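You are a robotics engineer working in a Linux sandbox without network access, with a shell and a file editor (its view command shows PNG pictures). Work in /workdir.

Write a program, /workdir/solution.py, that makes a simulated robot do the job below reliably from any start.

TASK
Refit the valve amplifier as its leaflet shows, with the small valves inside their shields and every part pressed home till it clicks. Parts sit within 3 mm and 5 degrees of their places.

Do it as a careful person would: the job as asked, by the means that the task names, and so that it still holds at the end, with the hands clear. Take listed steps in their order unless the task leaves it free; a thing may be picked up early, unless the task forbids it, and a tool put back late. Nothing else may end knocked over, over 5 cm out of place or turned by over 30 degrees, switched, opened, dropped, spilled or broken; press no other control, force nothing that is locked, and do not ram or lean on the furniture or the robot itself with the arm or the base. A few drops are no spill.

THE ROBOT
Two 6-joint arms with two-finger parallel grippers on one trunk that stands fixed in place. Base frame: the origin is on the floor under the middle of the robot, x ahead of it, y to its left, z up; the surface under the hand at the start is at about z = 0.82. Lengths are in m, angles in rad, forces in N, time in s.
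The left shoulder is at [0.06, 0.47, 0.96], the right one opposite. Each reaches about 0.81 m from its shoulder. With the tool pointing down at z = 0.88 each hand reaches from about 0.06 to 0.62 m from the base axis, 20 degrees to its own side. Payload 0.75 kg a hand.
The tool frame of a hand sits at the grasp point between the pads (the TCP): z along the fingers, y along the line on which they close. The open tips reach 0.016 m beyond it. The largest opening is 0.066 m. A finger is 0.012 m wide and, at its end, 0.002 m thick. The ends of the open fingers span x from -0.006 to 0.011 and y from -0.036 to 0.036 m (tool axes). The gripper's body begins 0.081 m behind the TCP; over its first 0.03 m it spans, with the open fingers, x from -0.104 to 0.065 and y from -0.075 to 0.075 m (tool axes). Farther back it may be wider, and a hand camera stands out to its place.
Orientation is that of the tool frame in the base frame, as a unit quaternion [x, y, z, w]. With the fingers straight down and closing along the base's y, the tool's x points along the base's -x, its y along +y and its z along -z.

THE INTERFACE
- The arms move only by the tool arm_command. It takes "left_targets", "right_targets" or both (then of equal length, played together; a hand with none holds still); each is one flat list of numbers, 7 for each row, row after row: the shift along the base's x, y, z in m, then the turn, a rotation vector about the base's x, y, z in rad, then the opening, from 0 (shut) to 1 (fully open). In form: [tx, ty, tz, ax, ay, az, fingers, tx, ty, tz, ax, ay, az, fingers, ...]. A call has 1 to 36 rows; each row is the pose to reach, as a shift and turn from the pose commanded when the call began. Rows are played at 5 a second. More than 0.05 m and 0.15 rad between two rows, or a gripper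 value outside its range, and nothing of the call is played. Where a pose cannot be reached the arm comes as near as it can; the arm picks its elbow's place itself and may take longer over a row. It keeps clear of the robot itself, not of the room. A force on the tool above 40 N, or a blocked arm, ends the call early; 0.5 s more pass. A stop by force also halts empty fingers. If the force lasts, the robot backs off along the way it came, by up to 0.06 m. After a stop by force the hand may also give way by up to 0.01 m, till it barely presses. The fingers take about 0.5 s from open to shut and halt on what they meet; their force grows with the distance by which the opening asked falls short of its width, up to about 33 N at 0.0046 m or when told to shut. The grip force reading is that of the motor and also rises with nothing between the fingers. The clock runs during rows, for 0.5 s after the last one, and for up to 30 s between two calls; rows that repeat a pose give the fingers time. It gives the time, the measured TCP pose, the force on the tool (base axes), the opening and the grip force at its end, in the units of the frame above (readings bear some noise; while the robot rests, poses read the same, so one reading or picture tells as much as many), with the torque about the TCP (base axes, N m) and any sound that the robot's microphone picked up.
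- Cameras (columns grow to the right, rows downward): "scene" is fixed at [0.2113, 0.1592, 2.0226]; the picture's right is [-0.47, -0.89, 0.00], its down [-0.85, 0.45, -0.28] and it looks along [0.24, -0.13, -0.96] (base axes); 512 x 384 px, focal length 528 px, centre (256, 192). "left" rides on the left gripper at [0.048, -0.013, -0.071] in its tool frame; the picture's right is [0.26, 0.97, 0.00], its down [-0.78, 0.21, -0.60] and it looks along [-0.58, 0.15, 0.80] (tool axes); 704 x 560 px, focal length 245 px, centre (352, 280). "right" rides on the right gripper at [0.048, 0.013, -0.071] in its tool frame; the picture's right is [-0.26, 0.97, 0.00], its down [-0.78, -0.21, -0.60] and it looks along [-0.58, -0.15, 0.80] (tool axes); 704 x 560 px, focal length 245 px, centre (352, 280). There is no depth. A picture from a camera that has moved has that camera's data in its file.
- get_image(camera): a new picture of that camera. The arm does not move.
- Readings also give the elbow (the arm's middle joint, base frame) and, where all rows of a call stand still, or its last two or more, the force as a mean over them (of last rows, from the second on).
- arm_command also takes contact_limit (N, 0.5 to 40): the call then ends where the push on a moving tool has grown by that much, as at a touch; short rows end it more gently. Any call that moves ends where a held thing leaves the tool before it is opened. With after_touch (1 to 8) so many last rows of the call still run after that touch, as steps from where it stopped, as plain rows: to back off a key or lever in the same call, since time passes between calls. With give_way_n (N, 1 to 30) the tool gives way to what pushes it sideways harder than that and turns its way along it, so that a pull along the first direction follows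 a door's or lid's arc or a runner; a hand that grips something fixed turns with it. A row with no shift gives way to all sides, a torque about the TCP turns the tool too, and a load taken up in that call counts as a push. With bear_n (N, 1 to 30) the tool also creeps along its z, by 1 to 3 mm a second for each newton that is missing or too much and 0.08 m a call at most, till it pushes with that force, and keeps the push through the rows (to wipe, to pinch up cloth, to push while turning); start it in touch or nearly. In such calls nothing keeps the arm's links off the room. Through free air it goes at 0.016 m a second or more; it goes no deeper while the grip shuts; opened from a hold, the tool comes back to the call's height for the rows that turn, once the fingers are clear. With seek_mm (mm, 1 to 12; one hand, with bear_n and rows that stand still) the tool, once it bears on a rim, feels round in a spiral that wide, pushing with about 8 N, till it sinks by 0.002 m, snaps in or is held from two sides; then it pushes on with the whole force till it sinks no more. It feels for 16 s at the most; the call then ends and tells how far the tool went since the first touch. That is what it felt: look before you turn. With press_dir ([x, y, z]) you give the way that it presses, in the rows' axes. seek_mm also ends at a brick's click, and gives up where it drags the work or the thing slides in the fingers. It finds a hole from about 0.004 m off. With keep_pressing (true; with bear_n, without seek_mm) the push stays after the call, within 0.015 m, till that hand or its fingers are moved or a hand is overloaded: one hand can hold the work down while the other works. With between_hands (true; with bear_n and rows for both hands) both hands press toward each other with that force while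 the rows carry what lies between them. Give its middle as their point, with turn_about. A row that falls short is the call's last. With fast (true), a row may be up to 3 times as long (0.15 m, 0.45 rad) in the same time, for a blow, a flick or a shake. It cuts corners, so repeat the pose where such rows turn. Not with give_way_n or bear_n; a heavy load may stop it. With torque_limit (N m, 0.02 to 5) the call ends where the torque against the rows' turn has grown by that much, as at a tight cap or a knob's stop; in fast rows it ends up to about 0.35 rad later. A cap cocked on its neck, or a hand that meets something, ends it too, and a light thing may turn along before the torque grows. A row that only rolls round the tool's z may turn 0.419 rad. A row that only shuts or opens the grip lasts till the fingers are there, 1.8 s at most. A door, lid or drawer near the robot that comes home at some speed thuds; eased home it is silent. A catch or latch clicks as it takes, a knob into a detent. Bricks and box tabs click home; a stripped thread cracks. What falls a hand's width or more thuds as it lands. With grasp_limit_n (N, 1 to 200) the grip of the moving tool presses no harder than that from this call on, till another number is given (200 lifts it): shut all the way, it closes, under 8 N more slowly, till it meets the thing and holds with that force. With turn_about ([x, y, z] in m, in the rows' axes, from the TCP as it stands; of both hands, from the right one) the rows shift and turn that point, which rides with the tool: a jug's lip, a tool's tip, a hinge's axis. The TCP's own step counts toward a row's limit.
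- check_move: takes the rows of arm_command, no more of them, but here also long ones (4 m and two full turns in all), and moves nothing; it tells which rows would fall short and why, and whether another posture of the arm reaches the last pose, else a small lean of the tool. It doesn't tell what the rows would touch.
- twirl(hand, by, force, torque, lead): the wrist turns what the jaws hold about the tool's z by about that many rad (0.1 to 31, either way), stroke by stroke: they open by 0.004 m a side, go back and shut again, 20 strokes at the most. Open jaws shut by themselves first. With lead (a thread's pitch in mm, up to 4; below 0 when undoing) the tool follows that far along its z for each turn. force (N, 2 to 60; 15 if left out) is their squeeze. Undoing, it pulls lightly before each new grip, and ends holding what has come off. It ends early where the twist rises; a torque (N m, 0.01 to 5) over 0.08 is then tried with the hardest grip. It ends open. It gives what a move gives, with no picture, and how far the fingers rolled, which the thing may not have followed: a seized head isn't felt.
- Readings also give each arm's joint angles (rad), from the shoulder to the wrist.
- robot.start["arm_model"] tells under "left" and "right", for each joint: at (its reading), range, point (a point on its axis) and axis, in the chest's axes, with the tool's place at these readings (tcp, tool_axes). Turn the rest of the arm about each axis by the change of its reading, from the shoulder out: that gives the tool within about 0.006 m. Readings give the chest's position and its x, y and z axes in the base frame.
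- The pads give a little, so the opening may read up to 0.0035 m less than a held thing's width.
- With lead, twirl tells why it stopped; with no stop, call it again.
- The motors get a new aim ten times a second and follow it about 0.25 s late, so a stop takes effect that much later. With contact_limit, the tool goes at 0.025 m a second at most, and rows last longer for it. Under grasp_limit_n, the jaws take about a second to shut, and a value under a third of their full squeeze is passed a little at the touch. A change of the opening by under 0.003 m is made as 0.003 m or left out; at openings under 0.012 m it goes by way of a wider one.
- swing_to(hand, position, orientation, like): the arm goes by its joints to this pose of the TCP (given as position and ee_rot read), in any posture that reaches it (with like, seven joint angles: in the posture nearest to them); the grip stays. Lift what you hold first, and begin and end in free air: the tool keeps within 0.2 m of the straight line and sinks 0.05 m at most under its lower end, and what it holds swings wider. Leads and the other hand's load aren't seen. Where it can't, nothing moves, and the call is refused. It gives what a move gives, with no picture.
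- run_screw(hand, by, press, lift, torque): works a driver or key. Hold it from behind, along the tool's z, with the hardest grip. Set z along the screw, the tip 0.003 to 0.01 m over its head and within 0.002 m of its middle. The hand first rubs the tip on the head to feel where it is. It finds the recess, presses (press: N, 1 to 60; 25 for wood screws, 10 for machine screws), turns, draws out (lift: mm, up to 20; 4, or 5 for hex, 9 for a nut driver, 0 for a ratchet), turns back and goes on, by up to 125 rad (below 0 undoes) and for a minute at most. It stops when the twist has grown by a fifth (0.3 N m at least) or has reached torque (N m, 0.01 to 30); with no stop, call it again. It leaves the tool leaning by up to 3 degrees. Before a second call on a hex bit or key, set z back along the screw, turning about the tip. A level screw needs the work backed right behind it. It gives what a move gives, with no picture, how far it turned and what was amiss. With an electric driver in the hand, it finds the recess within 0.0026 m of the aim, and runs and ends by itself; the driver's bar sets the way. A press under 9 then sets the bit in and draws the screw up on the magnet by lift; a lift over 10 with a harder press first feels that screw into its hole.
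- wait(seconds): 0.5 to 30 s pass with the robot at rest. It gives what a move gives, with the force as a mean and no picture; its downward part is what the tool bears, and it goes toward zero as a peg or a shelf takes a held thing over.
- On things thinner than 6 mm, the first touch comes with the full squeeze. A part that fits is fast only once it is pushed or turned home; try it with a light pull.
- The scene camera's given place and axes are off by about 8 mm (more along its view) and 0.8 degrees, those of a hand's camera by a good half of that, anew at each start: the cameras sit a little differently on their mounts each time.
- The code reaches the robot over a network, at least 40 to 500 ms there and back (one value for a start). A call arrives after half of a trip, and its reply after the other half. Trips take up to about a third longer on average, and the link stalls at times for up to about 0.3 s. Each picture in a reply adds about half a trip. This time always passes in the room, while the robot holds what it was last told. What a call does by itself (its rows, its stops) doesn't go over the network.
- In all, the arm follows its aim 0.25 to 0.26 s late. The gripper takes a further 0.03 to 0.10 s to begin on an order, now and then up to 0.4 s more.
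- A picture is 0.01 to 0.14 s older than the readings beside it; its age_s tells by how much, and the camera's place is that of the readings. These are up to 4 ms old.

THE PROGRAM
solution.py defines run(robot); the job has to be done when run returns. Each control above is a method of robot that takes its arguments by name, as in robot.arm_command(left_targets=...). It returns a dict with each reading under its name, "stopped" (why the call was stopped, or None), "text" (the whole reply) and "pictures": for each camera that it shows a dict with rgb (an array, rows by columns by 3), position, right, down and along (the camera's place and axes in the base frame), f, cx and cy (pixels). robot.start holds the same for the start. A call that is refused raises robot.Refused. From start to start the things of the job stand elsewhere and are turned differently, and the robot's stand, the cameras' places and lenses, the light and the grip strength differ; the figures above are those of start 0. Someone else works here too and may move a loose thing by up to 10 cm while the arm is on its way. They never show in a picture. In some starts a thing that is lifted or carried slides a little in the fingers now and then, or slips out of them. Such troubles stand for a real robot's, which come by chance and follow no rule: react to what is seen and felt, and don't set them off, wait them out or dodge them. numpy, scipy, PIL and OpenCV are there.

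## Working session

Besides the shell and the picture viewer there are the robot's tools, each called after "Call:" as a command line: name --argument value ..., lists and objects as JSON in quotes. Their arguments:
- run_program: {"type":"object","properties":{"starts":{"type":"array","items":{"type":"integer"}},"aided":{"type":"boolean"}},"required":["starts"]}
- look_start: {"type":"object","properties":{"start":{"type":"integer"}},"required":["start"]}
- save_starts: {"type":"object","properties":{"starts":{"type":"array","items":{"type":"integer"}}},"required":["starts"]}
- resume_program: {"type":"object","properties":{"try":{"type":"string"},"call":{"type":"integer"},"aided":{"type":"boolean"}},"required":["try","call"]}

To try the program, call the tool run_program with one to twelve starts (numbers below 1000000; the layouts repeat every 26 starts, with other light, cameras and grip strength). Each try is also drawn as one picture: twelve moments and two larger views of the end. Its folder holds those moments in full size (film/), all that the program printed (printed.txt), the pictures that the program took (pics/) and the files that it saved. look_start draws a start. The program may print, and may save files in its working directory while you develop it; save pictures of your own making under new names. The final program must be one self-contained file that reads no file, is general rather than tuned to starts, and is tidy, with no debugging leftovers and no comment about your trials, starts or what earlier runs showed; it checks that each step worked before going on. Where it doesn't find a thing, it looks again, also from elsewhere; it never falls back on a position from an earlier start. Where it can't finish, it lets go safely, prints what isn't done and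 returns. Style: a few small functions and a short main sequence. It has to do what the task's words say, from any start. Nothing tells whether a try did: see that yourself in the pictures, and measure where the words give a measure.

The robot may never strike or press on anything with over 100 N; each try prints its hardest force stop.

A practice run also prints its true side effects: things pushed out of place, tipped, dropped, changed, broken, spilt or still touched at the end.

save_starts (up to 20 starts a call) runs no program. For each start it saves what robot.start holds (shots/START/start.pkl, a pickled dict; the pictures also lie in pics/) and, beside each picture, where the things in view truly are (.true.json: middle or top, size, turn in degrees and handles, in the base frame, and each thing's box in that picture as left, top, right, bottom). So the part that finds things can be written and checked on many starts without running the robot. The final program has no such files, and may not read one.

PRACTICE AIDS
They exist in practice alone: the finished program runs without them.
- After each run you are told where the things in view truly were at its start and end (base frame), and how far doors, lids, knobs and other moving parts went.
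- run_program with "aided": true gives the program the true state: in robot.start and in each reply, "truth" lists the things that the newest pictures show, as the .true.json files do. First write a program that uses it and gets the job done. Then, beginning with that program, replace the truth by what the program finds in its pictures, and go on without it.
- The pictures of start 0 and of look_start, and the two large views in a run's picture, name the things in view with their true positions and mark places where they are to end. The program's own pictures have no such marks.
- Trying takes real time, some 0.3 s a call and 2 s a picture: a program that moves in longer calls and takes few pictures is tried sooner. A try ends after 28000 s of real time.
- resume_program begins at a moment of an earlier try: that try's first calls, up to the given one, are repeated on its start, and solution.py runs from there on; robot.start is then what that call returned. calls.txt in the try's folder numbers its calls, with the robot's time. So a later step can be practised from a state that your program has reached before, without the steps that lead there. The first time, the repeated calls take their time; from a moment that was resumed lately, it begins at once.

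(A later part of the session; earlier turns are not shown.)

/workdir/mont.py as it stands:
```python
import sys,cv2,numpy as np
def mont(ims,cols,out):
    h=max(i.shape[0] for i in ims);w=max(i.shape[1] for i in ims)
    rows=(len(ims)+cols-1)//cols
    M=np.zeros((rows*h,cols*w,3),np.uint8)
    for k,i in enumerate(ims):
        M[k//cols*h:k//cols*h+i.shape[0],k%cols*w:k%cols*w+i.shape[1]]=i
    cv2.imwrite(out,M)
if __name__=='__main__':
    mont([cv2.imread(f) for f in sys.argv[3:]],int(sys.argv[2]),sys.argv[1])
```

Call:
run_program --starts '[16]' --aided true

```text
start 16: the program ran to its end; ended at 4 s after 9 calls; force stops 0; side effects: none; picture: runs/003_start16/film.png
truly, at the start (base frame, m): red-based valve middle [0.601, 0.34, 0.878], turned -100.0 degrees; blue capacitor middle [0.589, 0.269, 0.861], turned -100.0 degrees; black-based valve middle [0.577, 0.198, 0.872], turned -100.0 degrees; black-based valve middle [0.52, 0.208, 0.872], turned -100.0 degrees; small valve middle [0.544, 0.35, 0.858], turned -100.0 degrees; small valve middle [0.532, 0.279, 0.858], turned -100.0 degrees; valve shield middle [0.587, -0.212, 0.87], turned -80.0 degrees; valve shield middle [0.599, -0.282, 0.87], turned -80.0 degrees; red pilot jewel middle [0.611, -0.353, 0.846], turned -80.0 degrees; cream knob middle [0.526, -0.239, 0.847], turned 154.0 degrees; brown knob middle [0.54, -0.319, 0.847], turned 43.0 degrees; brown knob middle [0.559, -0.387, 0.847], turned -112.0 degrees; padded envelope middle [0.35, -0.81, 0.827], turned -88.0 degrees; thank-you card middle [0.58, -0.71, 0.82], turned -90.0 degrees; postal scale power switch middle [0.524, 0.645, 0.851], turned to -10.0 degrees (shut -10.0, open 10.0); postal scale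 tare button middle [0.525, 0.48, 0.849], slid to -0.0 (shut 0.0, open 0.003)
truly, at the end (base frame, m): red-based valve middle [0.601, 0.34, 0.878], turned -100.0 degrees; blue capacitor middle [0.589, 0.269, 0.861], turned -100.0 degrees; black-based valve middle [0.577, 0.198, 0.872], turned -100.0 degrees; black-based valve middle [0.52, 0.208, 0.872], turned -100.0 degrees; small valve middle [0.544, 0.35, 0.858], turned -100.0 degrees; small valve middle [0.532, 0.279, 0.858], turned -100.0 degrees; valve shield middle [0.587, -0.212, 0.87], turned -80.0 degrees; valve shield middle [0.599, -0.282, 0.87], turned -80.0 degrees; red pilot jewel middle [0.611, -0.353, 0.846], turned -80.0 degrees; cream knob middle [0.526, -0.239, 0.847], turned 154.0 degrees; brown knob middle [0.54, -0.319, 0.847], turned 43.0 degrees; brown knob middle [0.559, -0.387, 0.847], turned -112.0 degrees; padded envelope middle [0.35, -0.81, 0.827], turned -88.0 degrees; postal scale power switch middle [0.524, 0.645, 0.851], turned to -10.0 degrees (shut -10.0, open 10.0); thank-you card middle [0.58, -0.71, 0.82], turned -90.0 degrees; postal scale tare button middle [0.525, 0.48, 0.849], slid to -0.0 (shut 0.0, open 0.003)
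truly, parts that move: postal scale power switch turns from -10 (shut) to 10 (open) degrees: -10 at the start, -10 to -10 on the way, -10 at the end; postal scale tare button slides from 0 (shut) to 3 (open) mm: -0 at the start, -0 to -0 on the way, -0 at the end
, 'tilt': 0, 'foot_top_z': [0.838, 0.856]}, {'name': 'brown knob', 'centre': [0.559, -0.387, 0.847], 'size': [0.024, 0.024, 0.018], 'yaw': -112.0, 'tilt': 0, 'foot_top_z': [0.838, 0.856]}, {'name': 'padded envelope', 'centre': [0.35, -0.81, 0.827], 'size': [0.16, 0.22, 0.013], 'yaw': -88.0, 'tilt': 0, 'foot_top_z': [0.82, 0.833]}, {'name': 'thank-you card', 'centre': [0.58, -0.71, 0.82], 'size': [0.105, 0.074, 0.0], 'yaw': -90.0, 'tilt': 0, 'foot_top_z': [0.82, 0.82]}, {'name': 'postal scale power switch', 'centre': [0.524, 0.645, 0.851], 'handles': [[0.524, 0.645, 0.855]], 'moves': 'turns', 'axis': [0.0, 1.0, 0.0], 'pivot': [0.525, 0.645, 0.848], 'now': -10.0, 'shut_open': [-10.0, 10.0]}, {'name': 'postal scale tare button', 'centre': [0.525, 0.48, 0.849], 'handles': [[0.525, 0.48, 0.853]], 'moves': 'slides', 'axis': [0.0, 0.0, -1.0], 'now': -0.0, 'shut_open': [0.0, 0.003]}]
refused it found no way there; nothing moved
refused it found no way there; nothing moved
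refused it found no way there; nothing moved
refused it found no way there; nothing moved
refused it found no way there; nothing moved
refused it found no way there; nothing moved
refused it found no way there; nothing moved
refused it found no way there; nothing moved
dict_keys(['stopped', 'text', 'clock', 'left_position', 'left_ee_rot', 'left_force', 'left_wrist_torque', 'left_grip_width', 'left_gripper_force', 'left_joint angles', 'left_elbow', 'right_position', 'right_ee_rot', 'right_force', 'right_wrist_torque', 'right_grip_width', 'right_gripper_force', 'right_joint angles', 'right_elbow', "right joints allow a turn about the tool's z of", 'chest position', 'chest axes', 'truth', 'pictures']) clock: 3.8
left_position: [0.2498, 0.6584, 1.1139]
left_ee_rot: [-0.002, 1.0, -0.005, -0.005]
left_force: [0.7, 1.4, 1.8]
left_wrist_torque: [-0.07, 0.06, -0.01]
left_grip_width: 0.0659
left_gripper_force: 0.0
left_joint angles: [-0.782, -0.279, 0.0, 1.686, 0.0, 1.751, -0.78]
left_elbow: [0.0421, 0.4519, 1.265]
right_position: [0.3185, -0.7075, 1.1189]
right_ee_rot: [0.001, 1.0, 0.015, -0.017]
right_force: [0.5, 0.3, -2.0]
right_wrist_torque: [-0.03, -0.08, -0.04]
right_grip_width: 0.0659
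right_gripper_force: 0.1
right_joint angles: [-0.742, 0.023, 0.0, 1.347, -0.002, 1.819, -0.742]
right_elbow: [0.109, -0.515, 1.2591]
right joints allow a turn about the tool's z of: [3.665, -2.269]
chest position: [-0.0003, -0.0001, 0.9601]
chest axes: [[1.0, 0.0, 0.0], [0.0, 1.0, 0.0], [0.0, 0.0, 1.0]] dict_keys([])
```

View /workdir/runs/003_start16/film.png

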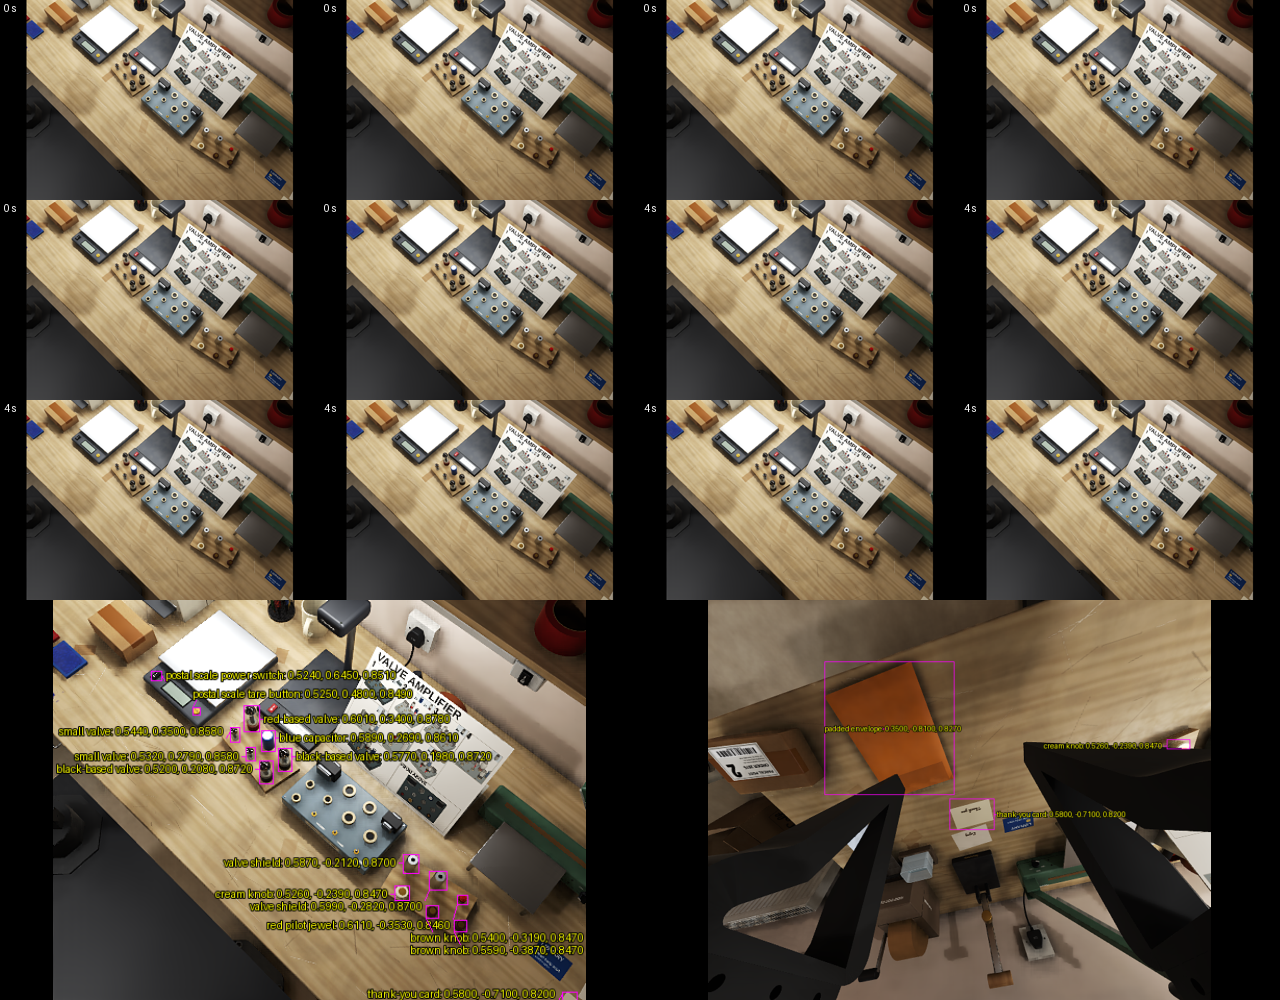

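```bash
cd /workdir; ls -R runs | head -40; head -c 1500 runs/003_start16/printed.txt; cat runs/003_start16/calls.txt
```

```text
runs:
003_start16

runs/003_start16:
calls.txt
film
film.png
pics
printed.txt
solution.py

runs/003_start16/film:
00_0s.png
01_0s.png
02_0s.png
03_0s.png
04_0s.png
05_0s.png
06_4s.png
07_4s.png
08_4s.png
09_4s.png
10_4s.png
11_4s.png

runs/003_start16/pics:
000_left.json
000_left.png
000_right.json
000_right.png
000_scene.json
000_scene.png
/workdir/runs/003_start16 ['.link', 'solution.py', 'printed.txt', 'pics'] True 3.13.15 (main, Aug  5 2026, 12:25:43) [GCC 15.3.0]
['Refused', '_answer', '_n', 'start']
dict_keys(['stopped', 'text', 'clock', 'left_position', 'left_ee_rot', 'left_force', 'left_wrist_torque', 'left_grip_width', 'left_gripper_force', 'left_joint angles', 'left_elbow', 'right_position', 'right_ee_rot', 'right_force', 'right_wrist_torque', 'right_grip_width', 'right_gripper_force', 'right_joint angles', 'right_elbow', 'chest position', 'chest axes', 'truth', 'pictures', 'arm_model'])
[{'name': 'red-based valve', 'centre': [0.601, 0.34, 0.878], 'size': [0.038, 0.038, 0.099], 'yaw': -100.0, 'tilt': 0, 'foot_top_z': [0.829, 0.928]}, {'name': 'blue capacitor', 'centre': [0.589, 0.269, 0.861], 'size': [0.031, 0.031, 0.065], 'yaw': -100.0, 'tilt': 0, 'foot_top_z': [0.829, 0.894]}, {'name': 'black-based valve', 'centre': [0.577, 0.198, 0.872], 'size': [0.032, 0.032, 0.086], 'yaw': -100.0, 'tilt': 0, 'foot_top_z': [0.829, 0.915]}, {'name': 'black-based valve', 'centre': [0.52, 0.208, 0.872], 'size': [0.032, 0.032, 0.086], 'yaw': -100.0, 'tilt': 0, 'foot_top_z': [0.829, 0.915]}, {'name': 'small valve', 'centre': [0.544, 0.35, 0.858], 'size': [0.021, 0.021, 0.054], 'yaw': -100.0, 'tilt': 0, 'foot_top_z': [0.831, 0.885]}, {'name': 'small valve',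 'centre': [0.532, 0.279, 0.858], 'size': [0.021, 0.021, 0.054], 'yaw': -100.0, 'tilt': 0, 'foot_top_z': [0.831, 0.885]}, {'name': 'valve shield', 'centre': [0.587, -01 3.8 s arm_command
```

```bash
cd /workdir; cat > kin.py <<'E'
import numpy as np
from scipy.spatial.transform import Rotation as Rot
def rot(v): return Rot.from_rotvec(v).as_matrix()
class Model:
    def __init__(s,start,h):
        m=start['arm_model'][h]; s.m=m
        s.c=np.array(start['chest position'])
        s.at=np.array(m['at']); s.P=np.array(m['point'])+s.c; s.A=np.array(m['axis']); s.rng=np.array(m['range'])
        s.p0=np.array(m['tcp'])+s.c; s.R0=np.array(m['tool_axes']).T
    def fk(s,q):
        R=np.eye(3);t=np.zeros(3);pts=[];ax=[]
        for i in range(7):
            pts.append(R@s.P[i]+t);ax.append(R@s.A[i])
            Ri=rot(s.A[i]*(q[i]-s.at[i]))
            t=t+R@(s.P[i]-Ri@s.P[i]);R=R@Ri
        return R@s.p0+t,R@s.R0,np.array(pts),np.array(ax)
def tool(az,lean,roll=0):
    """az: heading of the fingers, lean from straight down, degrees"""
    D=np.array([[-1.,0,0],[0,1,0],[0,0,-1]])
    return rot([0,0,np.radians(az)])@rot([0,-np.radians(lean),0])@D@rot([0,0,np.radians(roll)])
if __name__=='__main__':
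    import pickle
    np.set_printoptions(precision=4,suppress=True)
    for st in (0,1,16):
      s=pickle.load(open(f'shots/{st}/start.pkl','rb'))
      for h in('left','right'):
        M=Model(s,h)
        p,R,pts,ax=M.fk(np.zeros(7))
        print(h,p,'\n',R,'\n',np.c_[pts,ax])
E
python kin.py
```

```text
left [0.1197 0.4699 1.7598] 
 [[ 1.      0.0008 -0.0007]
 [-0.0009  1.      0.    ]
 [ 0.0007 -0.      1.    ]] 
 [[ 0.0602  0.4699  0.912   0.      0.     -1.    ]
 [ 0.0602  0.4699  0.96    0.      1.      0.    ]
 [ 0.0602  0.4699  0.96    0.      0.      0.    ]
 [ 0.1198  0.47    1.26    0.      1.     -0.    ]
 [ 0.1198  0.4699  1.46   -0.0001  0.     -0.9999]
 [ 0.1198  0.47    1.56    0.0001  1.     -0.    ]
 [ 0.1198  0.4699  1.6647 -0.0001 -0.     -1.    ]]
right [ 0.1196 -0.4701  1.7599] 
 [[ 1.     -0.0007 -0.001 ]
 [ 0.0006  1.      0.    ]
 [ 0.0009 -0.0001  1.    ]] 
 [[ 0.0602 -0.4701  0.9119  0.      0.      1.    ]
 [ 0.0602 -0.4701  0.96    0.0001  1.      0.    ]
 [ 0.0602 -0.4701  0.96    0.      0.      0.    ]
 [ 0.1197 -0.4701  1.26    0.0001  1.     -0.    ]
 [ 0.1197 -0.4701  1.46   -0.0001  0.0001  1.    ]
 [ 0.1197 -0.4701  1.5601  0.0002  1.     -0.    ]
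 [ 0.1197 -0.4701  1.6648 -0.0002  0.      1.    ]]
left [0.1194 0.47   1.7598] 
 [[ 1.      0.0009 -0.0009]
 [-0.0009  1.     -0.    ]
 [ 0.0009  0.      1.    ]] 
 [[ 0.0601  0.47    0.9119  0.      0.     -1.    ]
 [ 0.0601  0.47    0.96   -0.      1.      0.    ]
 [ 0.0601  0.47    0.96    0.      0.      0.    ]
 [ 0.1196  0.47    1.26   -0.      1.      0.    ]
 [ 0.1197  0.47    1.46    0.      0.     -1.    ]
 [ 0.1196  0.47    1.56    0.0001  1.      0.    ]
 [ 0.1196  0.47    1.6647  0.0001  0.     -1.    ]]
right [ 0.1195 -0.47    1.7597] 
 [[ 1.     -0.0007 -0.0009]
 [ 0.0008  1.      0.    ]
 [ 0.001  -0.0001  1.    ]] 
 [[ 0.0601 -0.47    0.912   0.      0.      1.    ]
 [ 0.0601 -0.47    0.96   -0.      1.      0.    ]
 [ 0.0601 -0.47    0.96    0.      0.      0.    ]
 [ 0.1197 -0.47    1.26   -0.      1.      0.    ]
 [ 0.1196 -0.47    1.4599 -0.0001 -0.      1.    ]
 [ 0.1196 -0.4701  1.56    0.      1.      0.    ]
 [ 0.1196 -0.47    1.6648 -0.0001  0.      1.    ]]
left [0.1192 0.4698 1.7598] 
 [[ 1.      0.0008 -0.0008]
 [-0.0007  1.     -0.0001]
 [ 0.0008  0.      1.    ]] 
 [[ 0.0597  0.4699  0.912   0.      0.     -1.    ]
 [ 0.0597  0.4699  0.9601 -0.      1.      0.    ]
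 [ 0.0597  0.4699  0.9601  0.      0.      0.    ]
 [ 0.1192  0.4699  1.2601 -0.      1.     -0.    ]
 [ 0.1192  0.4699  1.4601 -0.      0.0001 -1.    ]
 [ 0.1193  0.4699  1.5601 -0.      1.      0.    ]
 [ 0.1192  0.4698  1.6648 -0.      0.0001 -1.    ]]
right [ 0.1191 -0.4701  1.7599] 
 [[ 1.     -0.0009 -0.0008]
 [ 0.0009  1.      0.    ]
 [ 0.0009 -0.      1.    ]] 
 [[ 0.0597 -0.4701  0.9121  0.      0.      1.    ]
 [ 0.0597 -0.4701  0.9601  0.      1.      0.    ]
 [ 0.0597 -0.4701  0.9601  0.      0.      0.    ]
 [ 0.1192 -0.4701  1.2601  0.      1.      0.    ]
 [ 0.1192 -0.4701  1.4601 -0.     -0.      1.    ]
 [ 0.1191 -0.4701  1.5602 -0.0001  1.     -0.    ]
 [ 0.1192 -0.4701  1.665  -0.     -0.      1.    ]]
```

```bash
cd /workdir; cat > kin.py <<'E'
import numpy as np
from scipy.spatial.transform import Rotation as Rot
def rot(v): return Rot.from_rotvec(v).as_matrix()
def Rz(a): c,s=np.cos(a),np.sin(a); return np.array([[c,-s,0],[s,c,0],[0,0,1.]])
def Ry(a): c,s=np.cos(a),np.sin(a); return np.array([[c,0,s],[0,1.,0],[-s,0,c]])
def Rx(a): c,s=np.cos(a),np.sin(a); return np.array([[1.,0,0],[0,c,-s],[0,s,c]])
SG={'left':-1,'right':1}
LIM=np.array([[-3.054,3.054],[-1.815,1.2217],[0.035,3.1],[-3.054,3.054],[-1.83,2.199],[-3.054,3.054]])
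def sh(h): return np.array([0.06,-0.47*SG[h],0.96])
def fk(h,q):
    s=SG[h]
    R=Rz(s*q[0])@Ry(q[1]); e=sh(h)+R@[0.0595,0,0.3]
    R=R@Ry(q[2]); w=e+R@[0,0,0.3]
    R=R@Rz(s*q[3])@Ry(q[4])@Rz(s*q[5])
    return w+0.2*R[:,2],R,e,w
def ik(h,p,R):
    s=SG[h]; w=np.asarray(p)-0.2*R[:,2]-sh(h)
    a=np.arctan2(w[1],w[0]); r=np.hypot(w[0],w[1]); d=np.hypot(r,w[2])
    L=np.hypot(.0595,.3); off=np.arctan2(.0595,.3)
    c=(d*d-L*L-.09)/(2*L*.3)
    if abs(c)>1: return []
    b=np.arccos(c)
    q2=np.arctan2(r,w[2])-np.arctan2(.3*np.sin(b),L+.3*np.cos(b))-off; q4=b+off
    M=(Rz(a)@Ry(q2+q4)).T@R
    out=[]
    for f in(1,-1):
        q6=f*np.arccos(np.clip(M[2,2],-1,1)); q5=np.arctan2(f*M[1,2],f*M[0,2]); q7=np.arctan2(f*M[2,1],-f*M[2,0])
        q=np.array([s*a,q2,q4,s*q5,q6,s*q7])
        if (q>LIM[:,0]).all() and (q<LIM[:,1]).all(): out.append(q)
    return out
def tool(az,lean,roll=0):
    """az: heading of the fingers, lean from straight down, degrees"""
    return Rz(np.radians(az))@Ry(np.pi-np.radians(lean))@Rz(np.radians(roll))
def azim(h,p): d=np.asarray(p)-sh(h); return np.degrees(np.arctan2(d[1],d[0]))
if __name__=='__main__':
    np.set_printoptions(precision=3,suppress=True)
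    print(fk('left',[-0.74, 0.037,1.452, -0.002, 1.681, -0.737])[:2])
    print(ik('right',[0.3321, -0.1172, 1.0502],Rot.from_quat([-0.003, 1.0, -0.01, -0.007]).as_matrix()))
    for z in(0.83,0.88,0.92,0.96,1.0):
        row=[]
        for lean in range(0,100,10):
            r=max(r for r in np.arange(.3,.85,.002) if ik('right',[0.06+r,-.47,z],tool(0,lean)))
            row.append(r)
        print(z,np.array(row))
E
python kin.py
cat > solution.py <<'E'
import sys; sys.path.insert(0,'/workdir')
from kin import *
def run(robot):
    def go(h,p,R):
        q=ik(h,p,R); print(q)
        q=list(q[0]); q.insert(2,0)
        r=robot.swing_to(hand=h,position=list(p),orientation=list(Rot.from_matrix(R).as_quat()),like=q)
        print(r['text'])
        return r
    for h,p,az,a,ro in [('right',(0.5,-0.12,1.05),20,50,0),('right',(0.62,-0.13,1.02),25,60,0),('right',(0.66,-0.1,1.0),15,75,0),('right',(0.66,-0.13,1.0),25,95,180),('right',(0.6,-0.1,1.0),25,100,180),('right',(0.55,-0.05,0.97),40,60,180),('right',(0.5,-0.28,0.98),20,40,0),('right',(0.3,-0.5,1.05),0,20,0),
       ('left',(0.5,0.3,1.02),-20,40,0),('left',(0.62,0.12,1.02),-25,60,0),('left',(0.68,0.1,1.02),-20,75,0),('left',(0.66,0.1,1.0),-25,95,180),('left',(0.53,0.07,0.98),-40,60,180)]:
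        try:
            go(h,p,tool(az,a,ro))
            r=robot.get_image(camera=h)
            print(r.keys(), r['text'])
        except (robot.Refused,IndexError) as e: print('refused',e)
E
```

```text
(array([0.328, 0.716, 1.082]), array([[-1.   , -0.003, -0.022],
       [-0.003,  1.   , -0.018],
       [ 0.022, -0.018, -1.   ]]))
[array([ 0.914,  0.322,  1.167, -0.001,  1.677,  0.908])]
0.83 [0.6   0.636 0.67  0.702 0.728 0.75  0.764 0.768 0.762 0.744]
0.88 [0.592 0.628 0.664 0.698 0.728 0.754 0.774 0.784 0.784 0.774]
0.92 [0.584 0.618 0.654 0.69  0.722 0.752 0.774 0.788 0.794 0.788]
0.96 [0.57  0.606 0.644 0.68  0.714 0.744 0.77  0.788 0.798 0.798]
1.0 [0.556 0.592 0.628 0.666 0.702 0.734 0.762 0.784 0.796 0.802]
```

Call:
run_program --starts '[16]' --aided true

```text
start 16: the program ran to its end; ended at 40 s after 26 calls; force stops 0; side effects: none; picture: runs/004_start16/film.png
truly, at the start (base frame, m): red-based valve middle [0.601, 0.34, 0.878], turned -100.0 degrees; blue capacitor middle [0.589, 0.269, 0.861], turned -100.0 degrees; black-based valve middle [0.577, 0.198, 0.872], turned -100.0 degrees; black-based valve middle [0.52, 0.208, 0.872], turned -100.0 degrees; small valve middle [0.544, 0.35, 0.858], turned -100.0 degrees; small valve middle [0.532, 0.279, 0.858], turned -100.0 degrees; valve shield middle [0.587, -0.212, 0.87], turned -80.0 degrees; valve shield middle [0.599, -0.282, 0.87], turned -80.0 degrees; red pilot jewel middle [0.611, -0.353, 0.846], turned -80.0 degrees; cream knob middle [0.526, -0.239, 0.847], turned 154.0 degrees; brown knob middle [0.54, -0.319, 0.847], turned 43.0 degrees; brown knob middle [0.559, -0.387, 0.847], turned -112.0 degrees; padded envelope middle [0.35, -0.81,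 0.827], turned -88.0 degrees; thank-you card middle [0.58, -0.71, 0.82], turned -90.0 degrees; postal scale power switch middle [0.524, 0.645, 0.851], turned to -10.0 degrees (shut -10.0, open 10.0); postal scale tare button middle [0.525, 0.48, 0.849], slid to -0.0 (shut 0.0, open 0.003)
truly, at the end (base frame, m): red-based valve middle [0.601, 0.34, 0.878], turned -100.0 degrees; blue capacitor middle [0.589, 0.269, 0.861], turned -100.0 degrees; black-based valve middle [0.577, 0.198, 0.872], turned -100.0 degrees; black-based valve middle [0.338, 0.146, 0.835], turned 32.0 degrees; small valve middle [0.544, 0.35, 0.858], turned -100.0 degrees; small valve middle [0.532, 0.279, 0.858], turned -100.0 degrees; valve shield middle [0.523, -0.168, 0.852], turned -170.0 degrees; valve shield middle [0.599, -0.282, 0.87], turned -80.0 degrees; red pilot jewel middle [0.611, -0.353, 0.846], turned -80.0 degrees; cream knob middle [0.526, -0.239, 0.847], turned 154.0 degrees; brown knob middle [0.54, -0.319, 0.847], turned 43.0 degrees; brown knob middle [0.559, -0.387, 0.847], turned -112.0 degrees; amplifier chassis middle [0.58, -0.005, 0.864], turned -90.0 degrees; valve board middle [0.56, 0.274, 0.829], turned -100.0 degrees; amplifier leaflet middle [0.81, -0.03, 0.953], turned -90.0 degrees; barcode scanner power switch middle [0.674, 0.34, 0.843], turned to -10.0 degrees (shut -10.0, open 10.0)
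truly, parts that move: postal scale power switch turns from -10 (shut) to 10 (open) degrees: -10 at the start, -10 to -10 on the way, -10 at the end; postal scale tare button slides from 0 (shut) to 3 (open) mm: -0 at the start, -0 to -0 on the way, -0 at the end; tape gun tape roll turns from 0 (shut) to 360 (open) degrees: 0 at the start, 0 to 0 on the way, 0 at the end; barcode scanner power switch turns from -10 (shut) to 10 (open) degrees: -10 at the start, -10 to -10 on the way, -10 at the end
eft_elbow: [0.262, 0.3311, 1.143]
right_position: [0.3004, -0.499, 1.0465]
right_ee_rot: [-0.002, 0.986, 0.0, 0.168]
right_force: [3.3, 0.7, 2.7]
right_wrist_torque: [-0.04, -0.07, -0.06]
right_grip_width: 0.0659
right_gripper_force: 0.1
right_joint angles: [-0.166, -0.609, 0.0, 2.197, 0.059, 1.223, -0.18]
right_elbow: [-0.0608, -0.45, 1.2401]
chest position: [-0.0003, -0.0001, 0.9601]
chest axes: [[1.0, 0.0, 0.0], [0.0, 1.0, 0.0], [0.0, 0.0, 1.0]]
dict_keys(['stopped', 'text', 'taken', 'truth', 'pictures']) taken
[array([ 0.59813273,  0.76066814,  1.34812166, -2.87104887,  0.64410492,
       -0.2324674 ]), array([ 0.59813273,  0.76066814,  1.34812166,  0.27054378, -0.64410492,
        2.90912525])]
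clock: 34.5
left_position: [0.6588, 0.0978, 0.9893]
left_ee_rot: [0.667, -0.146, 0.712, 0.163]
left_force: [1.4, -1.2, 1.7]
left_wrist_torque: [-0.05, 0.1, 0.05]
left_grip_width: 0.0659
left_gripper_force: 0.1
left_joint angles: [0.602, 0.773, 0.0, 1.351, -2.873, 0.639, -0.222]
left_elbow: [0.2679, 0.327, 1.1332]
right_position: [0.3004, -0.499, 1.0465]
right_ee_rot: [-0.002, 0.986, 0.0, 0.168]
right_force: [2.9, 0.5, 2.0]
right_wrist_torque: [-0.05, -0.09, -0.08]
right_grip_width: 0.0659
right_gripper_force: 0.0
right_joint angles: [-0.166, -0.609, 0.0, 2.197, 0.059, 1.223, -0.18]
right_elbow: [-0.0608, -0.45, 1.2401]
chest position: [-0.0003, -0.0001, 0.9601]
chest axes: [[1.0, 0.0, 0.0], [0.0, 1.0, 0.0], [0.0, 0.0, 1.0]]
dict_keys(['stopped', 'text', 'taken', 'truth', 'pictures']) taken
[array([ 0.70783427,  0.41040751,  1.61356873, -0.11882825,  0.07093782,
       -3.01820906]), array([ 0.70783427,  0.41040751,  1.61356873,  3.0227644 , -0.07093782,
        0.12338359])]
clock: 39.2
left_position: [0.5314, 0.0729, 0.9567]
left_ee_rot: [0.824, -0.297, 0.453, 0.163]
left_force: [5.5, -6.3, -1.2]
left_wrist_torque: [0.05, 0.09, 0.04]
left_grip_width: 0.0659
left_gripper_force: 0.1
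left_joint angles: [0.703, 0.447, 0.0, 1.614, -0.136, 0.075, -3.0]
left_elbow: [0.1998, 0.3518, 1.2051]
right_position: [0.3004, -0.499, 1.0465]
right_ee_rot: [-0.002, 0.986, 0.0, 0.168]
right_force: [3.4, 1.4, 1.6]
right_wrist_torque: [-0.02, -0.04, -0.04]
right_grip_width: 0.0659
right_gripper_force: 0.0
right_joint angles: [-0.166, -0.609, 0.0, 2.197, 0.059, 1.223, -0.18]
right_elbow: [-0.0608, -0.45, 1.2401]
chest position: [-0.0003, -0.0001, 0.9601]
chest axes: [[1.0, 0.0, 0.0], [0.0, 1.0, 0.0], [0.0, 0.0, 1.0]]
dict_keys(['stopped', 'text', 'taken', 'truth', 'pictures']) taken
```

```bash
cd /workdir; ls runs/004_start16/pics | grep png; grep -E "^(clock|right_position|right_ee|left_position|left_ee|right_joint|left_joint|\[array)" runs/004_start16/printed.txt | head -70; python mont.py v/a.png 2 $(ls runs/004_start16/pics/*right.png | sed -n 2,7p)
```

```text
000_left.png
000_right.png
000_scene.png
002_right.png
004_right.png
007_right.png
009_right.png
011_right.png
014_right.png
017_right.png
019_right.png
022_left.png
024_left.png
026_left.png
029_left.png
032_left.png
[array([ 0.78804077,  0.22833023,  1.54446461, -0.58589867,  0.62957768,
clock: 2.6
left_position: [0.2497, 0.6584, 1.1139]
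left_ee_rot: [-0.002, 1.0, -0.005, -0.005]
left_joint angles: [-0.782, -0.279, 0.0, 1.686, 0.0, 1.751, -0.78]
right_position: [0.5005, -0.1226, 1.0431]
right_ee_rot: [-0.159, 0.896, 0.066, 0.409]
right_joint angles: [0.784, 0.237, 0.0, 1.546, -0.578, 0.639, 0.773]
[array([ 0.58476352,  0.48866491,  1.3415514 , -0.45233545,  0.29739412,
clock: 4.5
left_position: [0.2498, 0.6584, 1.1139]
left_ee_rot: [-0.002, 1.0, -0.005, -0.005]
left_joint angles: [-0.782, -0.279, 0.0, 1.686, 0.0, 1.751, -0.78]
right_position: [0.6171, -0.133, 1.004]
right_ee_rot: [-0.188, 0.855, 0.1, 0.474]
right_joint angles: [0.585, 0.499, 0.0, 1.358, -0.456, 0.311, 0.513]
[array([ 0.65873094,  0.7034139 ,  1.2020679 , -1.69904227,  0.38602568,
clock: 7.5
left_position: [0.2498, 0.6584, 1.1139]
left_ee_rot: [-0.002, 1.0, -0.005, -0.005]
left_joint angles: [-0.782, -0.279, 0.0, 1.686, 0.0, 1.751, -0.78]
right_position: [0.6595, -0.1055, 0.9835]
right_ee_rot: [-0.106, 0.796, 0.075, 0.591]
right_joint angles: [0.651, 0.712, 0.0, 1.223, -1.693, 0.377, 1.813]
[array([ 0.54764754,  0.71235241,  1.44316048, -2.96472292,  0.68019928,
clock: 10.6
left_position: [0.2498, 0.6584, 1.1139]
left_ee_rot: [-0.001, 1.0, -0.005, -0.005]
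left_joint angles: [-0.782, -0.279, 0.0, 1.686, 0.0, 1.751, -0.78]
right_position: [0.6582, -0.1263, 0.9898]
right_ee_rot: [0.667, 0.148, 0.712, -0.165]
right_joint angles: [0.553, 0.724, 0.0, 1.443, -2.967, 0.674, -0.136]
[array([ 0.67062298,  0.66683126,  1.60570644, -2.84607412,  0.90272911,
clock: 12.4
left_position: [0.2498, 0.6584, 1.1139]
left_ee_rot: [-0.002, 1.0, -0.005, -0.005]
left_joint angles: [-0.782, -0.279, 0.0, 1.686, 0.0, 1.751, -0.78]
right_position: [0.6117, -0.1151, 0.9779]
right_ee_rot: [0.643, 0.139, 0.739, -0.147]
right_joint angles: [0.642, 0.7, 0.0, 1.604, -2.845, 0.894, -0.239]
[array([ 0.71247586,  0.51021359,  1.48206645, -0.12121779,  0.10290949,
clock: 17.1
left_position: [0.2498, 0.6584, 1.1139]
left_ee_rot: [-0.002, 1.0, -0.005, -0.005]
left_joint angles: [-0.782, -0.279, 0.0, 1.686, 0.0, 1.751, -0.78]
right_position: [0.5466, -0.0537, 0.9407]
right_ee_rot: [0.832, 0.285, 0.445, -0.17]
right_joint angles: [0.712, 0.543, 0.0, 1.501, -0.145, 0.106, -2.955]
[array([ 0.42907034,  0.05958842,  1.93262151, -0.11703472,  0.45553435,
clock: 21.0
left_position: [0.2498, 0.6584, 1.1139]
left_ee_rot: [-0.001, 1.0, -0.005, -0.005]
left_joint angles: [-0.782, -0.279, 0.0, 1.686, 0.0, 1.751, -0.78]
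right_position: [0.4981, -0.2781, 0.9663]
right_ee_rot: [-0.17, 0.93, 0.056, 0.322]
right_joint angles: [0.435, 0.086, 0.0, 1.934, -0.113, 0.461, 0.155]
[array([-0.17308001, -0.61969646,  2.19327547,  0.06266261,  1.22438598,
clock: 23.5
left_position: [0.2498, 0.6584, 1.1139]
left_ee_rot: [-0.001, 1.0, -0.005, -0.005]
left_joint angles: [-0.782, -0.279, 0.0, 1.686, 0.0, 1.751, -0.78]
right_position: [0.3014, -0.4991, 1.0468]
right_ee_rot: [-0.002, 0.986, 0.0, 0.168]
right_joint angles: [-0.164, -0.607, 0.0, 2.194, 0.058, 1.223, -0.18]
[array([ 0.37604914, -0.01099687,  1.87750857, -0.03177888,  0.57735948,
clock: 26.4
left_position: [0.4993, 0.3016, 1.0159]
left_ee_rot: [0.165, 0.928, -0.057, 0.331]
left_joint angles: [0.374, -0.005, 0.0, 1.88, -0.03, 0.586, 0.038]
right_position: [0.3004, -0.499, 1.0465]
```

View /workdir/v/a.png

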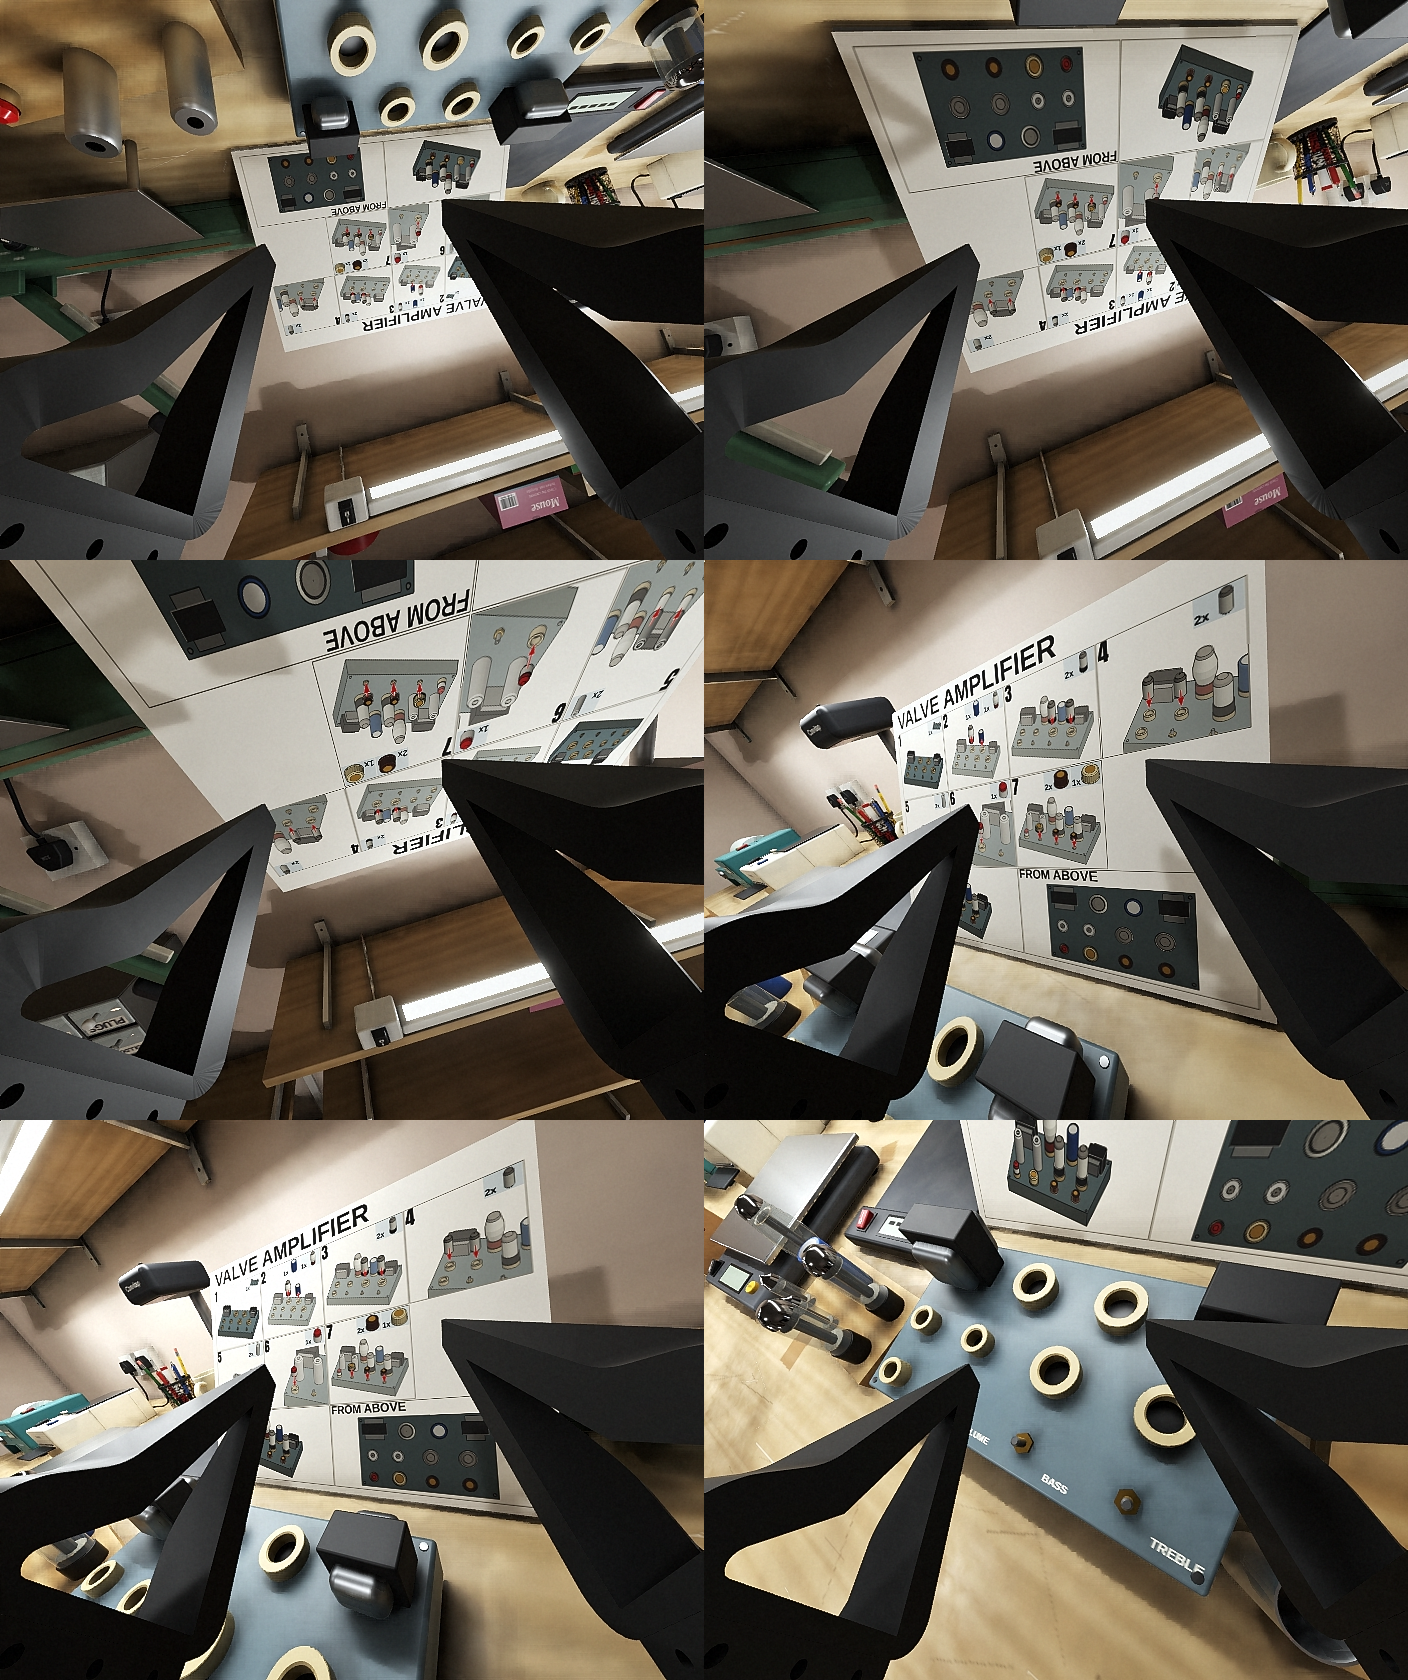

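```bash
cd /workdir; python mont.py v/a.png 2 runs/004_start16/pics/017_right.png $(ls runs/004_start16/pics/*left.png | sed -n 2,7p); python -c "
import cv2
a=cv2.imread('runs/004_start16/pics/009_right.png')[20:440,170:580]
cv2.imwrite('v/b.png',cv2.resize(a,None,fx=3,fy=3,interpolation=cv2.INTER_CUBIC))"
```

```text
(no output)
```

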